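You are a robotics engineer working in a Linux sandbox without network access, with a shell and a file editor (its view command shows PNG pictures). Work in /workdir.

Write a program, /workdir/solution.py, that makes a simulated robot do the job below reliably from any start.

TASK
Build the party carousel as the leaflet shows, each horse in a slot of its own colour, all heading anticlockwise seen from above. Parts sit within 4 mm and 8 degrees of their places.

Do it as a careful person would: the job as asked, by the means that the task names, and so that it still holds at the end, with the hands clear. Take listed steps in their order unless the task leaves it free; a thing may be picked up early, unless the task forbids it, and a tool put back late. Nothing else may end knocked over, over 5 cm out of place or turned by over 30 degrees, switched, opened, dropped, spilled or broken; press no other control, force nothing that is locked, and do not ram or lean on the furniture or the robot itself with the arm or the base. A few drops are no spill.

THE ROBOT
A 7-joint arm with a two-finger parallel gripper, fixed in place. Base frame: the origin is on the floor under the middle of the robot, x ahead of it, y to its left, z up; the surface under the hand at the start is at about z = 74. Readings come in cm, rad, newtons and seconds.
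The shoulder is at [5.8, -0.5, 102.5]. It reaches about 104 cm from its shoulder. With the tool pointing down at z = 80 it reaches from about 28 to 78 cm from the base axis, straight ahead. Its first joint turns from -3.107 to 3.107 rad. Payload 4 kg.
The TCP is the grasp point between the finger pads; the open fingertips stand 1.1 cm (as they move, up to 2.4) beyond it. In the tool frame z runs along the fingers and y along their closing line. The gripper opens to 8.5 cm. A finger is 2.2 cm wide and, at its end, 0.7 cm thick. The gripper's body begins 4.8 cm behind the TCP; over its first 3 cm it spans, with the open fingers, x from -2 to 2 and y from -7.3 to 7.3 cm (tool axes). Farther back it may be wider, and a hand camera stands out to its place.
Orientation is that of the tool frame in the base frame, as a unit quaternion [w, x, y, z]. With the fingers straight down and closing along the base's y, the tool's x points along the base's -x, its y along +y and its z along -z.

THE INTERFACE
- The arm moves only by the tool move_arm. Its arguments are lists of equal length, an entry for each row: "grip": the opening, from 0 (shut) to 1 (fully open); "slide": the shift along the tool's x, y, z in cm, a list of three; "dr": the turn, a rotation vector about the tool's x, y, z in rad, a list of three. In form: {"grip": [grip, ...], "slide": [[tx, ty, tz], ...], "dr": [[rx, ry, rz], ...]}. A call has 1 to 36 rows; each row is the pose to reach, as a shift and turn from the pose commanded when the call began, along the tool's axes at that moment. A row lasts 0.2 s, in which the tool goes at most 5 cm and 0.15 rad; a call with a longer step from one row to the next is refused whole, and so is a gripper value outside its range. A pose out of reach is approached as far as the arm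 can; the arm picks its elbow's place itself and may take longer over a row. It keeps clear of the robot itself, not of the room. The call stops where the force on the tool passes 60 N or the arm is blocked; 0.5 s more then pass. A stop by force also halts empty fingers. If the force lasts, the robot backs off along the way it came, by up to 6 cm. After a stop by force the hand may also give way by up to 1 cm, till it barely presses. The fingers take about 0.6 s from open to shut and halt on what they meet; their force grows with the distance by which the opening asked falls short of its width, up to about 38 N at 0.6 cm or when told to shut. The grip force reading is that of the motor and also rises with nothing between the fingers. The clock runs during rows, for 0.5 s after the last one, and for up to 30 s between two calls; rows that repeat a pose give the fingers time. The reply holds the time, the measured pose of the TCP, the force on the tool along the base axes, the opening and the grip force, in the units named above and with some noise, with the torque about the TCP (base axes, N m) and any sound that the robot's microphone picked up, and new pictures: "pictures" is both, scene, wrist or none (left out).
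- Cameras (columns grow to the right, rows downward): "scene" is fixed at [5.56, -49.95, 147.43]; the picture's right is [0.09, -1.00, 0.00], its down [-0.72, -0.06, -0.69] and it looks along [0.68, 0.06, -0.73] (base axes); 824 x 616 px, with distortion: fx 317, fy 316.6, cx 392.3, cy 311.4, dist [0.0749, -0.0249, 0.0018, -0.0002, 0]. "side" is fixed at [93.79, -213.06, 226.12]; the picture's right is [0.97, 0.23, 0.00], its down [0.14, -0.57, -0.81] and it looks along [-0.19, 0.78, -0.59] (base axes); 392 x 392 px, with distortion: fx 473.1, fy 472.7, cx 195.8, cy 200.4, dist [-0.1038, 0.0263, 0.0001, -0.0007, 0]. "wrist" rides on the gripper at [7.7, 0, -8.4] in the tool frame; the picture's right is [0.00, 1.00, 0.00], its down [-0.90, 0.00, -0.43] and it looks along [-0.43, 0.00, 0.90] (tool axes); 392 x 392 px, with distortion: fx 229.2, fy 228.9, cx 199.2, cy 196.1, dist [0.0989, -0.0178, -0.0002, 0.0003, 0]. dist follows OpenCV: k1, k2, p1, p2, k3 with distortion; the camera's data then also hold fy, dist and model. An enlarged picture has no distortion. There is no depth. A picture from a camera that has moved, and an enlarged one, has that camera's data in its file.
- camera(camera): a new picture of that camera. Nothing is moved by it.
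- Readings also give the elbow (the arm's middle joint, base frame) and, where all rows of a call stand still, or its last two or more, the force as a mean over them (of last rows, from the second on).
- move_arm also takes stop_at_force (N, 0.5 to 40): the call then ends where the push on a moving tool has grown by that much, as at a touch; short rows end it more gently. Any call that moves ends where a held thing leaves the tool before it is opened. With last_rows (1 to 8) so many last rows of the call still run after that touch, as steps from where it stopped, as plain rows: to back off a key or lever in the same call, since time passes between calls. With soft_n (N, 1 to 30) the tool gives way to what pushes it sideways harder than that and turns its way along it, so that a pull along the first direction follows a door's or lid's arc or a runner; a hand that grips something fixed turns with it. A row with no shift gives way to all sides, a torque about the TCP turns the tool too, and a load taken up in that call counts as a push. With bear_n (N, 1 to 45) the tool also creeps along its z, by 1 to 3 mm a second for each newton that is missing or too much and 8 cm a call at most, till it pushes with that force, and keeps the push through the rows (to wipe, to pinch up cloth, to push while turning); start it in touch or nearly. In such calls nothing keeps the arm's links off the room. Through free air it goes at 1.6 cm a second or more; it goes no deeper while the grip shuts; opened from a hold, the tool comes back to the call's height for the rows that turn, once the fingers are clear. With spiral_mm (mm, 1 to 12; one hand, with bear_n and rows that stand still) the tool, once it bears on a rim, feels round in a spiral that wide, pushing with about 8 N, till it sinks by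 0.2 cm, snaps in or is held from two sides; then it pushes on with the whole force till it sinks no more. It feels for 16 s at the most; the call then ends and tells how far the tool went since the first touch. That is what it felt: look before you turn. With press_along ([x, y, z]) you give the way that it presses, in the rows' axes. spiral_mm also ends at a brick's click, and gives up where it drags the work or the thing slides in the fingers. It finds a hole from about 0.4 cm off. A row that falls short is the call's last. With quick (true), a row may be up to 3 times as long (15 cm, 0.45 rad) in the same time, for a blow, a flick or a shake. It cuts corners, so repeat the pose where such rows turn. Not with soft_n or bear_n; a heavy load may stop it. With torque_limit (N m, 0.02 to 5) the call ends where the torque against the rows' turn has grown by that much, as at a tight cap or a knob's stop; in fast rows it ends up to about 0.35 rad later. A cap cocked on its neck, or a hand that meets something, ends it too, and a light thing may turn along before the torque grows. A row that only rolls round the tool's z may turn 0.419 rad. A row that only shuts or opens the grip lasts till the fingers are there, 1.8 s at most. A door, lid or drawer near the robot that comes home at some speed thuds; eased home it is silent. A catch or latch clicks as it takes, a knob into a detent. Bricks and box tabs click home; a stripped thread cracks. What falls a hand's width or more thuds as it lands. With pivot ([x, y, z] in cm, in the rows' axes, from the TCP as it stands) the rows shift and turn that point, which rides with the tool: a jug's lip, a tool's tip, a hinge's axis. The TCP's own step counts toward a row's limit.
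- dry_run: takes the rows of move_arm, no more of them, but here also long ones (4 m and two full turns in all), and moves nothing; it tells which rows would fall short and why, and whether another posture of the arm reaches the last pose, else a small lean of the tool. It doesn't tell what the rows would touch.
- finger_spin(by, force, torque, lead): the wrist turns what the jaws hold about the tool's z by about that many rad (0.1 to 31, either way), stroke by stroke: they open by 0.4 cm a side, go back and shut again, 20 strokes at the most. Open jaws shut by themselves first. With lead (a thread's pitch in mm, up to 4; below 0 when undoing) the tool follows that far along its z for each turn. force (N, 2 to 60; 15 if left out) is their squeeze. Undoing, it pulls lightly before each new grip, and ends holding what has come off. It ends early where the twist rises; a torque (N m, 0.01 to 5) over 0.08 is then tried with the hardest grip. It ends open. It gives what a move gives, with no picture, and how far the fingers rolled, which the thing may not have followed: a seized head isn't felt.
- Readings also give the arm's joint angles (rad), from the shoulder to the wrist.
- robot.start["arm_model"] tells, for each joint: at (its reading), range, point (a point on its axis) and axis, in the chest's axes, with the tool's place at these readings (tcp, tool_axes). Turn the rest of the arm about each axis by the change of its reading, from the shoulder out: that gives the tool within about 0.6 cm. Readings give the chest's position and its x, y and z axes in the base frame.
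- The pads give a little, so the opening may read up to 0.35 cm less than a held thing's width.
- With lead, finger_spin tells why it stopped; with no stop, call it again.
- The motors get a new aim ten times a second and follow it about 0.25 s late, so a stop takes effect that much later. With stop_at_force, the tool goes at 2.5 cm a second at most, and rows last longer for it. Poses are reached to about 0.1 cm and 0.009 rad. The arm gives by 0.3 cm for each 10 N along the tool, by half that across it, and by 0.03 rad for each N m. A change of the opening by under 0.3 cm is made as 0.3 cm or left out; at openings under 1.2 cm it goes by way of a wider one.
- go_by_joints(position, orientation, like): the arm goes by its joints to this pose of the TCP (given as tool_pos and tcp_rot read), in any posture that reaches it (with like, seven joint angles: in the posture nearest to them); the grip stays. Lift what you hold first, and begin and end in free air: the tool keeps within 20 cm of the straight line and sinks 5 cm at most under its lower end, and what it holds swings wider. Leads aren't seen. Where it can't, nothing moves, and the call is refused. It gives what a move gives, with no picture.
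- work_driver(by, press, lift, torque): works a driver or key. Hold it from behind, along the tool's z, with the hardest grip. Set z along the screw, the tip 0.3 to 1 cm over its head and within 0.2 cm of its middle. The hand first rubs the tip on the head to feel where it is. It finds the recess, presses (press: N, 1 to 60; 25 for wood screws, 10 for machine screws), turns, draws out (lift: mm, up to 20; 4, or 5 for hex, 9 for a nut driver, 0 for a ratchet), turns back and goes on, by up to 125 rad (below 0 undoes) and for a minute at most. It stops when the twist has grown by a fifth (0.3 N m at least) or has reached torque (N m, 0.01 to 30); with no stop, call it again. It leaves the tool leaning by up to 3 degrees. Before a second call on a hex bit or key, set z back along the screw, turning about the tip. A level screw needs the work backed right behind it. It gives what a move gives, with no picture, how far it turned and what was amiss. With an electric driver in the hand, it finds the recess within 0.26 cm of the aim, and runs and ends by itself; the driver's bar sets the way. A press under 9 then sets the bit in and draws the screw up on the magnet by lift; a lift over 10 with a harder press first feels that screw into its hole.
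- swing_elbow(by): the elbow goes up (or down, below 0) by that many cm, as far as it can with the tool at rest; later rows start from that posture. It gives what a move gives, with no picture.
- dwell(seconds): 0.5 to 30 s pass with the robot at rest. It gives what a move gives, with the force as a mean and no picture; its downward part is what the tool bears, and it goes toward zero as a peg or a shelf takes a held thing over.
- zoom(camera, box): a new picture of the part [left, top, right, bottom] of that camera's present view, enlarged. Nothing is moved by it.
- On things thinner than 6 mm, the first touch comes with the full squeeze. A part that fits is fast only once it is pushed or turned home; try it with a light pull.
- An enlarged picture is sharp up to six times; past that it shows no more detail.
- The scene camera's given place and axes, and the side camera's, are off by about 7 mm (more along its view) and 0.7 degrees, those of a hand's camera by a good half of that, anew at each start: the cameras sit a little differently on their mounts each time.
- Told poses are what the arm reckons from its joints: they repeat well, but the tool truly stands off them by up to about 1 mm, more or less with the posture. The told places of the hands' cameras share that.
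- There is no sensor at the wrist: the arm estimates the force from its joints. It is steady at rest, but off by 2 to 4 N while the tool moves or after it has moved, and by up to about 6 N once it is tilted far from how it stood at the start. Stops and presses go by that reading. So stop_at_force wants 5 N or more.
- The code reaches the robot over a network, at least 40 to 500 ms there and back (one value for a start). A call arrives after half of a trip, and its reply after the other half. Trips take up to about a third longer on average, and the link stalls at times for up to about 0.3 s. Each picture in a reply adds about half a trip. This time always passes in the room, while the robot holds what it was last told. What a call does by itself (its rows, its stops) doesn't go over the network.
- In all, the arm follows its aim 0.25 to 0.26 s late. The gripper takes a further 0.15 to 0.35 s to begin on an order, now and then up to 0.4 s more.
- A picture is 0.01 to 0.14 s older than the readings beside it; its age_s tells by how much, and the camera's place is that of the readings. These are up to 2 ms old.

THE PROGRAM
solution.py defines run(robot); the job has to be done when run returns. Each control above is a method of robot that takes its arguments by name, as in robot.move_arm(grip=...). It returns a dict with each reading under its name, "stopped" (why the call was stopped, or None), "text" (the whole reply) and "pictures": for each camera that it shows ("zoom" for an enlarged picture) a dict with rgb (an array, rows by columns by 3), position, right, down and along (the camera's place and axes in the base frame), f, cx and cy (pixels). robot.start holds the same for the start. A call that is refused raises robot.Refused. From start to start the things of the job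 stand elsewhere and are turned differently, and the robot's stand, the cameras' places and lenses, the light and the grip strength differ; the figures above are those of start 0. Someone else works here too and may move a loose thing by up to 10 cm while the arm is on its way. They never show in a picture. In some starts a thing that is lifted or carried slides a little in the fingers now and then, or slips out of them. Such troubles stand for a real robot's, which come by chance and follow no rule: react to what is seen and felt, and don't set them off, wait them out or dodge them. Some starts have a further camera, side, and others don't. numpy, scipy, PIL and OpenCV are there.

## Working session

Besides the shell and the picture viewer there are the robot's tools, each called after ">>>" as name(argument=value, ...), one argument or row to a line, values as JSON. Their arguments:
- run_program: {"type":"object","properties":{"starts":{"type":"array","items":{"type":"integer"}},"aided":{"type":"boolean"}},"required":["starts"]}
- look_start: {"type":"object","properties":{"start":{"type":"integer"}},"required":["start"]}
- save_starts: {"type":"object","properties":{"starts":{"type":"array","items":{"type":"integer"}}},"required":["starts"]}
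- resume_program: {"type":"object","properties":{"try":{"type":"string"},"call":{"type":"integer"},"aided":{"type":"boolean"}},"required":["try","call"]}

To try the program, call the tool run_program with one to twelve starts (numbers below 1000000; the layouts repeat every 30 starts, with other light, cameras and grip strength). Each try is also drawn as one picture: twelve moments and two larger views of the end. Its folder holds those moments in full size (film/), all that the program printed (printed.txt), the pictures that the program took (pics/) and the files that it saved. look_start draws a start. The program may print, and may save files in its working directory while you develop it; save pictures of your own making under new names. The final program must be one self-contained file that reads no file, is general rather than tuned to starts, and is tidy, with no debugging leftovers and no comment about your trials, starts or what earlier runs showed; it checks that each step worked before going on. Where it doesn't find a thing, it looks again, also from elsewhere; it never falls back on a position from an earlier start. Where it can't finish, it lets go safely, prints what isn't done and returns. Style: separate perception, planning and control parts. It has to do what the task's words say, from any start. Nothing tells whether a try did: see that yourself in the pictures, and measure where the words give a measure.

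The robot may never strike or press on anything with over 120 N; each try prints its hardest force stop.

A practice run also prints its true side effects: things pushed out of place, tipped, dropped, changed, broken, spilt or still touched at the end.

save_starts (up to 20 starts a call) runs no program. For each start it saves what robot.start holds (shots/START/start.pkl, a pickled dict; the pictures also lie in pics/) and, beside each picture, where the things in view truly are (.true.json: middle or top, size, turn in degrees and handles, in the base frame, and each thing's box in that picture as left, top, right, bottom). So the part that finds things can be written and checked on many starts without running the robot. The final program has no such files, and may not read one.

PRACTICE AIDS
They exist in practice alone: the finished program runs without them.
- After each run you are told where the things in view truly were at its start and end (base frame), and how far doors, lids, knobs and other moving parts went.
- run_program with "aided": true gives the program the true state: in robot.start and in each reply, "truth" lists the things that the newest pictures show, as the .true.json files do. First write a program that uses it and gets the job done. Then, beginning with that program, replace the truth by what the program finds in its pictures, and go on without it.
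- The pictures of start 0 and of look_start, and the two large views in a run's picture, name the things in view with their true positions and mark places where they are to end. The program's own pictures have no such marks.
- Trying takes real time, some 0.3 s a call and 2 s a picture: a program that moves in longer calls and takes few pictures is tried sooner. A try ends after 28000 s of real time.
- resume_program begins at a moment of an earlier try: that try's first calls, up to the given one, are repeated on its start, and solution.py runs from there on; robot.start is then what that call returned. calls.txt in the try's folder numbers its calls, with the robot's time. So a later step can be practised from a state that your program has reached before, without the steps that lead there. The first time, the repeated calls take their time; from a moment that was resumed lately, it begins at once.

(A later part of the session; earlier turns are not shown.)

View /workdir/tmp/b.png

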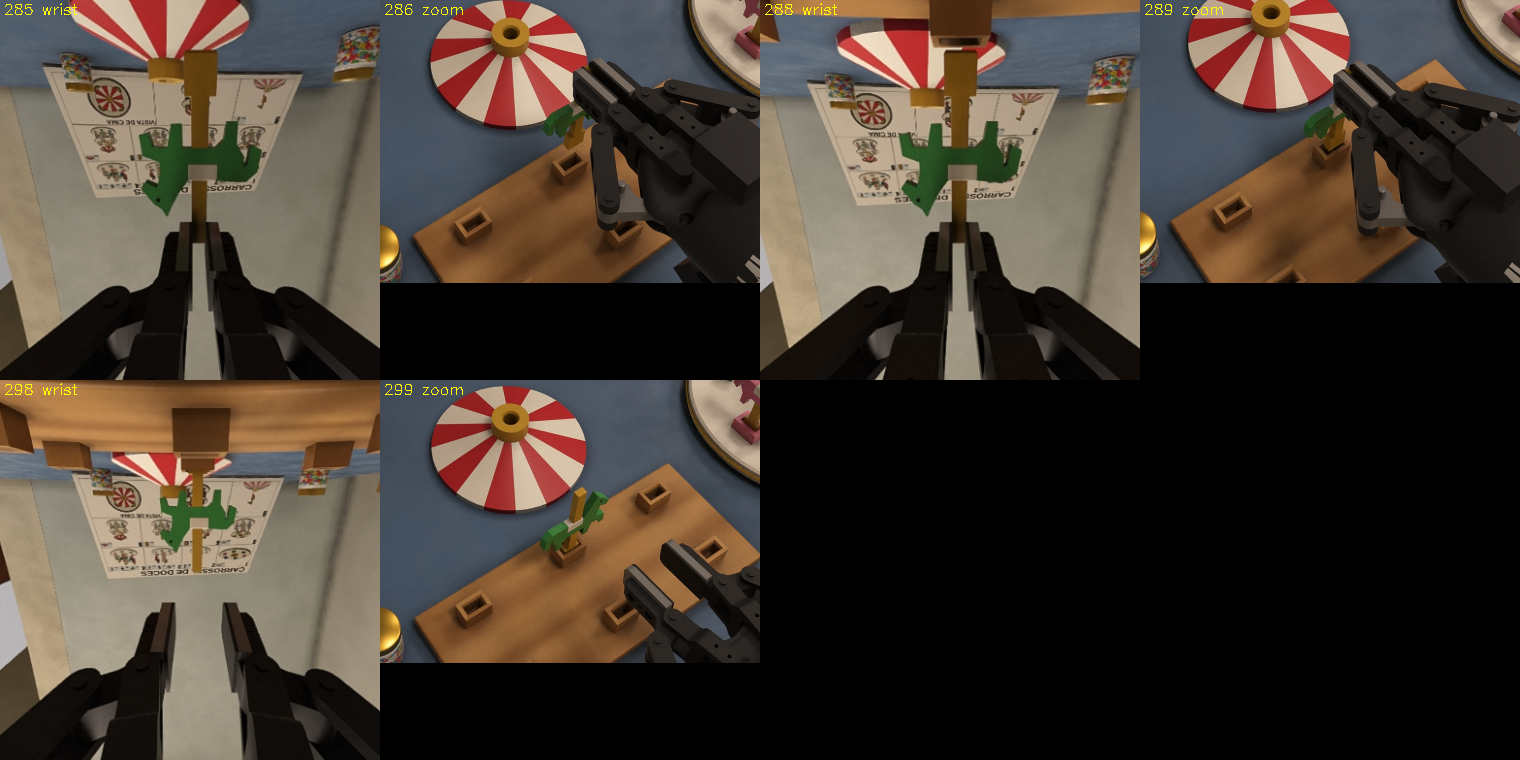

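View /workdir/tmp/a.png

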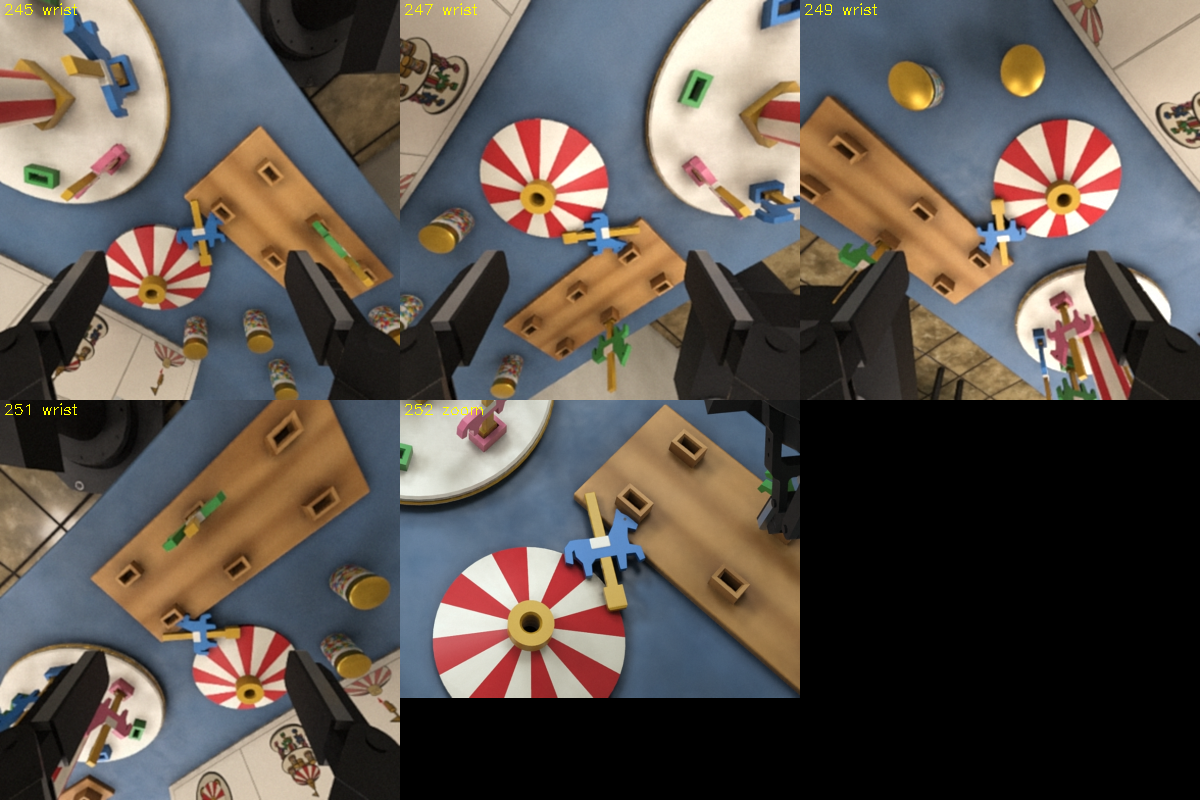

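```bash
cd /workdir; wc -l dev/*.py; cat dev/p0_head.py dev/p1_geometry.py dev/p2_shapes.py
```

```text
    17 dev/p0_head.py
   163 dev/p1_geometry.py
   181 dev/p2_shapes.py
   312 dev/p3_camera.py
   303 dev/p4_finding.py
   150 dev/p4b_strays.py
   118 dev/p5_arm.py
   326 dev/p6_planner.py
   125 dev/p7_control.py
   264 dev/p8_scout.py
   315 dev/p9_job.py
  2274 total
"""Builds the party carousel in the order of its leaflet.

Lengths are in cm, angles in rad, forces in N. A pose is a 4 x 4 matrix in the
robot's base frame unless its name says otherwise. The file has five parts:
geometry, the shapes of the parts, perception, planning, control and the job.
"""
import contextlib
import functools
import itertools
from collections import namedtuple

import cv2
import numpy as np
from scipy.ndimage import gaussian_filter
from scipy.spatial import ConvexHull, cKDTree
from scipy.spatial.transform import Rotation


# =============================================================================
# Geometry
# =============================================================================

UP = np.array([0.0, 0.0, 1.0])


def turn(vector):
    """The rotation matrix of a rotation vector."""
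    return cv2.Rodrigues(np.asarray(vector, float))[0]


def turn_vector(rotation):
    return Rotation.from_matrix(rotation).as_rotvec()


def frame(origin=(0, 0, 0), rotation=None, yaw=0.0):
    pose = np.eye(4)
    pose[:3, :3] = turn(UP * yaw) if rotation is None else rotation
    pose[:3, 3] = origin
    return pose


def inverse(pose):
    return np.linalg.inv(pose)


def apply(pose, points):
    return np.asarray(points, float) @ pose[:3, :3].T + pose[:3, 3]


def shifted(pose, shift):
    return frame(pose[:3, 3] + shift, pose[:3, :3])


def nudged(pose, twist, about):
    """The pose turned by twist[3:] about a point and shifted by twist[:3]."""
    rotation = turn(twist[3:])
    return frame(about + twist[:3] - rotation @ about, rotation) @ pose


def unit(vector):
    vector = np.asarray(vector, float)
    return vector / np.maximum(np.linalg.norm(vector, axis=-1, keepdims=True), 1e-12)


def wrap(angle, period=2 * np.pi):
    return (angle + period / 2) % period - period / 2


def yaw_of(pose):
    return np.arctan2(pose[1, 0], pose[0, 0])


def lean_of(pose):
    """The angle between the pose's z axis and the vertical."""
    return np.arccos(np.clip(pose[2, 2], -1, 1))


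def gap(first, second):
    """The distance and the angle between two poses."""
    return (np.linalg.norm(first[:3, 3] - second[:3, 3]),
            np.linalg.norm(turn_vector(first[:3, :3].T @ second[:3, :3])))


def close(first, second):
    distance, angle = gap(first, second)
    return distance < 1.5 and angle < 0.3


class Mesh:
    """Coloured triangles, with the edges that can show in a picture."""

    def __init__(self, *solids):
        triangles = np.concatenate([solid[0] for solid in solids])
        colours = np.concatenate([solid[1] for solid in solids])
        normals = np.cross(triangles[:, 1] - triangles[:, 0], triangles[:, 2] - triangles[:, 0])
        solid = np.linalg.norm(normals, axis=1) > 1e-7
        self.triangles, self.colours, self.normals = triangles[solid], colours[solid], unit(normals[solid])
        corners = self.triangles.reshape(-1, 3)
        self.centre = (corners.min(0) + corners.max(0)) / 2
        self.radius = np.linalg.norm(corners - self.centre, axis=1).max()
        ids = np.unique(corners.round(5) + 0.0, axis=0, return_inverse=True)[1].reshape(-1, 3)
        users = {}
        for face, corner in itertools.product(range(len(ids)), range(3)):
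            key = frozenset((ids[face, corner], ids[face, (corner + 1) % 3]))
            users.setdefault(key, []).append((face, corner))
        face, corner, other = np.array([(*used[0], used[-1][0]) for used in users.values()]).T
        self.edges = np.stack([self.triangles[face, corner], self.triangles[face, (corner + 1) % 3]], 1)
        self.sides = np.c_[face, other]
        self.sharp = ((face == other) | (self.colours[face] != self.colours[other])
                      | ((self.normals[face] * self.normals[other]).sum(1) < 0.85))

    def skin(self, spacing):
        """Points all over the surface, about that far apart."""
        points = []
        for corners in self.triangles:
            apex, *foot = np.roll(corners, -np.linalg.norm(corners - np.roll(corners, 1, 0), axis=1).argmin() - 1, 0)
            for share in np.linspace(0, 1, int(np.linalg.norm(foot - apex, axis=1).max() / spacing) + 2):
                first, last = apex + share * (foot - apex)
                points.append(np.linspace(first, last, int(np.linalg.norm(last - first) / spacing) + 2))
        points = np.concatenate(points)
        return points[np.unique(np.rint(points / spacing * 1.6), axis=0, return_index=True)[1]]


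def circle(radius, z, count=32):
    angles = np.arange(count) * 2 * np.pi / count
    return np.c_[radius * np.cos(angles), radius * np.sin(angles), np.full(count, float(z))]


def oblong(half_x, half_y, z, count=4):
    """A rectangle's rim: its corners, or as many points as a circle that it is joined to."""
    if count == 4:
        rim = np.array([[1, -1], [1, 1], [-1, 1], [-1, -1]], float)
    else:
        rim = circle(1, 0, count)[:, :2]
        rim /= np.abs(rim).max(1, keepdims=True)
    return np.c_[rim * [half_x, half_y], np.full(count, float(z))]


def loft(rings, colour):
    """The skin over rings listed up the outside. colour is broadcast to (bands, points of a ring)."""
    low, high = np.array(rings[:-1]), np.array(rings[1:])
    low_next, high_next = np.roll(low, -1, 1), np.roll(high, -1, 1)
    triangles = np.concatenate([np.stack([low, low_next, high_next], 2), np.stack([low, high_next, high], 2)])
    return triangles.reshape(-1, 3, 3), np.tile(np.broadcast_to(colour, low.shape[:2]).ravel(), 2)


def lathe(profile, colour, count=32):
    return loft([circle(radius, z, count) for radius, z in profile], colour)


def stack(profile, colour):
    return loft([oblong(*section) for section in profile], colour)


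def block(half_x, half_y, low, high, colour):
    return stack([(0, 0, low), (half_x, half_y, low), (half_x, half_y, high), (0, 0, high)], colour)


def plate(outline, half_thickness, colour):
    """An outline, anticlockwise in (x, z), given thickness along y."""
    outline = np.array(outline, float)
    left, ears = list(range(len(outline))), []
    while len(left) > 2:
        for k in range(len(left)):
            ear = [left[k - 2], left[k - 1], left[k]]
            (ax, az), (bx, bz) = outline[ear[1:]] - outline[ear[0]]
            corners = outline[ear].astype(np.float32)
            if ax * bz > az * bx and all(cv2.pointPolygonTest(corners, outline[i].tolist(), False) < 0
                                         for i in left if i not in ear):
                break
        ears.append(ear)
        left.remove(ear[1])
    front, back = (np.insert(outline, 1, y, 1) for y in (-half_thickness, half_thickness))
    triangles = np.concatenate([front[ears], back[ears][:, ::-1], loft([back, front], colour)[0]])
    return triangles, np.full(len(triangles), colour)


def placed(solid, pose):
    return apply(pose, solid[0]), solid[1]



# =============================================================================
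# Shapes: the parts, the fixtures and the hand
# =============================================================================

TABLE_TOP = 74.0
TABLE, CREAM, GOLD, WOOD, RED, PINK, GREEN, BLUE, DARK, MOTLEY, ANY = range(11)
QUARTER = np.pi / 2

# Where the fingers may take a part: its width there, the stretch of its axis, how much less this
# hold is liked and, where it has flats, their breadth and the directions of closing.
Hold = namedtuple("Hold", "width low high cost breadth closings", defaults=(0.0, 0.0, None))

# Two spots by which a fallen part can be shifted: their distance, their middle and the line through them.
Pinch = namedtuple("Pinch", "width middle line")

# Where a part goes on another: its pose there, into how many equal turns a full one divides
# (0 where it is round) and how deep it goes in.
Seat = namedtuple("Seat", "pose turns depth")


class Kind:
    """A sort of thing. Its frame stands in the middle of its foot.

    turns: how often it looks the same in a full turn, 0 if always. core: the height and radius of
    a level disc inside it. grain: the size of its coarse features. lying: its other ways to rest.
    """

    def __init__(self, name, solids, turns, core, grain, holds=(), lying=(), pinches=()):
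        self.name, self.mesh, self.turns = name, Mesh(*solids), turns
        self.core, self.grain, self.holds, self.pinches = core, grain, holds, pinches
        self.rests = [np.eye(4)]
        for rotation in lying:
            offset = rotation @ UP * core[0]
            self.rests.append(frame((-offset[0], -offset[1], -(self.skin @ rotation[2]).min()), rotation))

    def skin(self):
        return self.mesh.skin(max(0.3, self.grain / 2))


def on_side(roll=0.0, droop=0.0):
    """A thing laid down with its top toward x, rolled about its own axis."""
    return turn([0, QUARTER + droop, 0]) @ turn(UP * roll)


def round_pinches(width, *heights):
    return [Pinch(width, UP * z, line) for z in heights for line in circle(1, 0, 24)[:12]]


def stripes(count):
    return np.where(np.arange(4 * count) // 4 % 2, CREAM, RED)


def socket(outer, inner, low, high, colour):
    (outer_x, outer_y), (inner_x, inner_y) = outer, inner
    return stack([(outer_x, outer_y, low), (outer_x, outer_y, high), (inner_x + 0.115, inner_y + 0.115, high),
                  (inner_x, inner_y, high - 0.2), (inner_x, inner_y, low)], colour)


SLOTS = [Seat(frame(yaw=k * np.pi / 3) @ frame((7.4, 0, 1.8), yaw=QUARTER), 1, 1.2) for k in range(6)]
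SLOT_COLOURS = [PINK, BLUE, GREEN] * 2
RINGS = [Seat(frame(yaw=(k + 0.5) * QUARTER) @ frame((6.4, 0, 0.5)), 0, 0.7) for k in range(4)]
STALLS = [Seat(frame((x, y, 1.0)), 2, 1.4) for x in (-9, 0, 9) for y in (-3.2, 3.2)]
COLUMN_SEAT = Seat(frame((0, 0, 1.9)), 4, 1.6)
DECK_SEAT = Seat(frame((0, 0, 9.95)), 4, 4.05)
POST_SEAT = Seat(frame((0, 0, 11.85)), 4, 2.15)
CANOPY_SEAT = Seat(frame((0, 0, 4.25)), 0, 1.5)
FLAG_SEAT = Seat(frame((0, 0, 3.2)), 0, 1.2)

BASE = Kind("base", [
    lathe([(10.52, 1.0), (10.52, 1.2), (10.5, 1.57), (10.33, 1.8), (0, 1.8)], [[GOLD]] + 3 * [[CREAM]], 96),
    socket((1.84, 1.84), (1.04, 1.04), 1.8, 3.5, GOLD),
    *[placed(socket((1.243, 0.835), (0.74, 0.335), 0, 1.19, colour), slot.pose)
      for slot, colour in zip(SLOTS, SLOT_COLOURS)]], 2, (1.7, 9.5), 0.7)

DECK = Kind("deck", [
    loft([circle(0, 0, 96), circle(9.85, 0, 96), circle(9.85, 0.5, 96), circle(9.72, 0.5, 96), circle(2, 0.5, 96),
          circle(2, 1.9, 96), oblong(1.04, 1.04, 1.9, 96), oblong(1.04, 1.04, 0, 96)],
         [[CREAM], [GOLD], [GOLD], [CREAM], [GOLD], [GOLD], [GOLD]]),
    *[placed(lathe([(2.1, 0), (2.1, 0.7), (1.88, 0.7), (1.785, 0.54), (1.785, 0)], GOLD), ring.pose)
      for ring in RINGS]], 4, (0.4, 9.0), 0.5, [Hold(4.0, 0.7, 1.9)])

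COLUMN = Kind("column", [
    block(1, 1, 0, 1.6, WOOD), lathe([(0, 1.6), (1.8, 1.6), (1.8, 9.95), (0, 9.95)], stripes(8)),
    stack([(1, 1, 9.95), (1, 1, 13.62), (0.8, 0.8, 14), (0, 0, 14)], WOOD)], 4, (6, 1.2), 0.4,
    [Hold(2.0, 10.6, 13.6, 0, 2.0, (0, QUARTER, np.pi, -QUARTER)), Hold(3.6, 6.2, 9.9, 0.4), Hold(3.6, 1.9, 6.2, 1.0)],
    [on_side(k * QUARTER / 3) for k in range(3)], round_pinches(3.6, 3, 6, 9))

HORSE_OUTLINE = [
    (-2.95, 4.18), (-2.45, 3.86), (-2.32, 4.86), (-2.14, 4.98), (-2.13, 4.45), (-1.74, 3.85), (-1.75, 2.84),
    (-1.27, 2.84), (-1.13, 3.67), (-0.78, 4.02), (0.86, 4.02), (0.85, 2.92), (1.33, 2.93), (1.56, 4.02),
    (2.26, 3.97), (2.44, 3.34), (2.86, 3.45), (2.75, 4.43), (1.83, 4.76), (2.12, 5.99), (2.71, 5.74), (2.96, 6.06),
    (2.35, 6.9), (1.95, 7.21), (1.72, 7.62), (1.36, 6.8), (0.57, 5.65), (-0.82, 5.65), (-2.35, 5.72), (-2.85, 5.2)]

HORSE_PINCHES = [
    *[Pinch(width, (x, 0, z), (1, 0, 0)) for width, x, z in ((1.4, 0, 0.8), (5.8, -0.05, 4), (0.74, 0, 8.4))],
    *[Pinch(width, (x, 0, z), UP) for width, x, z in ((2.87, -1.6, 4.27), (4.7, 1.5, 5.27))],
    *[Pinch(0.6, (x, 0, z), (0, 1, 0)) for x, z in ((0, 0.8), (0, 8.4), (-2.3, 5.1), (2, 6.5), (2, 4.2), (0, 4.5))]]

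HORSES = {colour: Kind(name + " horse", [
    plate(HORSE_OUTLINE, 0.3, colour), block(0.7, 0.3, 0, 1.78, GOLD), block(0.37, 0.3, 1.78, 4.03, GOLD),
    block(0.37, 0.3, 5.66, 9.22, GOLD), placed(block(0.72, 0.32, 4.83, 5.67, CREAM), frame((-0.14, 0, 0)))],
    1, (4.6, 0), 0.3, [Hold(0.74, 7.85, 9.2, 0, 0.6, (0, np.pi)), Hold(0.6, 7.3, 9.2, 0.8, 0.7, (QUARTER, -QUARTER))],
    [on_side(QUARTER), on_side(-QUARTER)], HORSE_PINCHES)
    for colour, name in ((PINK, "pink"), (BLUE, "blue"), (GREEN, "green"))}

JAR = Kind("jar", [
    lathe([(0, 0), (1.56, 0), (1.69, 0.13), (1.69, 3.26), (1.7, 4.07), (1.55, 4.17), (0, 4.2)],
          3 * [[MOTLEY]] + 3 * [[GOLD]])], 0, (2.1, 1.1), 0.4, [Hold(3.39, 1.3, 4.1)], [on_side()],
    [*round_pinches(3.39, 1, 2.1, 3.2), Pinch(4.2, UP * 2.1, UP)])

POST = Kind("post", [
    lathe([(0, 0), (1.8, 0), (1.8, 5.4), (1.71, 5.5), (0.6, 5.5), (0.6, 6.68), (0.45, 6.9), (0, 6.9)],
          4 * [[GOLD]] + 3 * [[WOOD]])], 0, (2.8, 1.2), 0.4, [Hold(3.6, 2.2, 5.4)], [on_side()],
    [*round_pinches(3.6, 1, 2.8, 4.5), Pinch(6.9, UP * 3.45, UP)])

CANOPY = Kind("canopy", [
    lathe([(0, 0), (6.9, 0), (6.9, 0.58), (1.6, 2.93)], stripes(16), 64),
    lathe([(1.6, 2.93), (1.6, 4.39), (0.78, 4.39), (0.635, 4.17), (0.635, 3), (0, 3)], GOLD, 64)],
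    8, (0.5, 6.0), 0.5, [Hold(3.2, 3.1, 4.39)])

FLAG = Kind("flag", [
    lathe([(0, 0), (0.48, 0), (0.58, 0.2), (0.58, 1.19), (0.9, 1.19), (0.9, 2.6), (0.25, 2.6), (0.25, 6), (0, 6)], GOLD),
    plate([(0.2, 4.3), (2.71, 5.1), (0.2, 5.9)], 0.105, GOLD)], 1, (1.9, 0.3), 0.3, [Hold(1.8, 1.42, 2.6)],
    [on_side(roll) for roll in (1.3, -1.3)], [*round_pinches(1.8, 1.9), Pinch(6.0, UP * 3, UP)])

RACK = Kind("rack", [block(13, 5.5, 0, 1, WOOD), *[
    placed(socket((1.17, 0.76), (0.76, 0.34), 0, 1.4, WOOD), stall.pose) for stall in STALLS]], 2, (0.9, 4.5), 0.9)

HOLDER = Kind("holder", [
    block(6.47, 2.97, 0, 0.78, WOOD), placed(socket((1.6, 1.6), (1.06, 1.06), 0.78, 2.2, WOOD), frame((-3.5, 0, 0))),
    placed(lathe([(1.2, 0.78), (1.2, 2), (0.72, 2), (0.72, 0.78)], WOOD), frame((3.5, 0, 0)))], 1, (0.7, 2.3), 0.5)

LEAFLET = Kind("leaflet", [
    plate([(-7.4, 0), (11.9, 0), (11.9, 0.2), (-7, 0.2), (7.7, 27.8), (7.5, 27.8)], 21.1, CREAM)], 1, (14, 0), 2.0)

# The leaflet's steps: a part, what it goes on and where.
STEPS = [(COLUMN, BASE, COLUMN_SEAT),
         *[(HORSES[colour], BASE, slot) for slot, colour in zip(SLOTS, SLOT_COLOURS)],
         (DECK, COLUMN, DECK_SEAT),
         *[(JAR, DECK, ring) for ring in RINGS[::2] + RINGS[1::2]],
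         (POST, COLUMN, POST_SEAT), (CANOPY, POST, CANOPY_SEAT), (FLAG, CANOPY, FLAG_SEAT)]

WIDEST = 8.5


def fingertip(opening):
    """How far the fingertips stand beyond the TCP."""
    return np.sqrt(5.68 ** 2 - (opening / 2 - 0.54) ** 2) - 3.2


def beads(start, end, radius):
    """A rod as a string of balls, each a row of x, y, z and radius."""
    count = int(np.linalg.norm(np.subtract(end, start)) / max(radius, 0.4)) + 2
    return np.c_[np.linspace(start, end, count), np.full(count, radius)]


def moved_beads(pose, balls):
    return np.c_[apply(pose, balls[:, :3]), balls[:, 3]]


@functools.cache
def hand_beads(opening):
    """The fingers, the gripper's body, the camera and the wrist, in the tool frame."""
    tip, pad = fingertip(opening), opening / 2
    knuckle = np.interp(opening, [0, 4, WIDEST], [5.5, 6.1, 6.3]), np.interp(opening, [0, WIDEST], [-6.3, -8.7])
    rods = [((-1.05, pad + y, tip - 0.05), (1.05, pad + y, tip - 0.05), 0.05) for y in (0.05, 0.65)]
    rods += [((x, pad + 0.36, tip - 0.36), (x, pad + 0.36, tip - 3.7), 0.36) for x in (-0.75, 0, 0.75)]
    for side in (-1, 1):
        rods += [((0.55 * side, pad + 0.65, tip - 1.6), (0.55 * side, pad + 0.9, tip - 3.5), 0.6),
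                 ((0.6 * side, pad + 1.0, tip - 3.5), (0.6 * side, pad + 2.4, tip - 5.1), 0.8),
                 ((0.6 * side, pad + 2.5, tip - 5.1), (0.6 * side, *knuckle), 0.9),
                 ((1.2 * side, pad + 0.8, tip - 4.5), (1.2 * side, 1.3, -7.7), 0.8)]
    rods += [((0, *knuckle), (0, 1.5, -8.3), 1.4), ((0, 2.2, -8.4), (0, 0, -8.4), 2.1),
             ((5, 2.5, -16), (5, 0, -16), 2.8)]
    half = np.concatenate([beads(*rod) for rod in rods])
    middle = [beads((0, 0, -12), (0, 0, -31), 4.6), beads((4, 0, -12), (8.4, 0, -10.4), 2.0),
              beads((-4.2, 0, -10), (-4.2, 0, -12), 2.5)]
    return np.concatenate([half, half * [1, -1, 1, 1], *middle])
```

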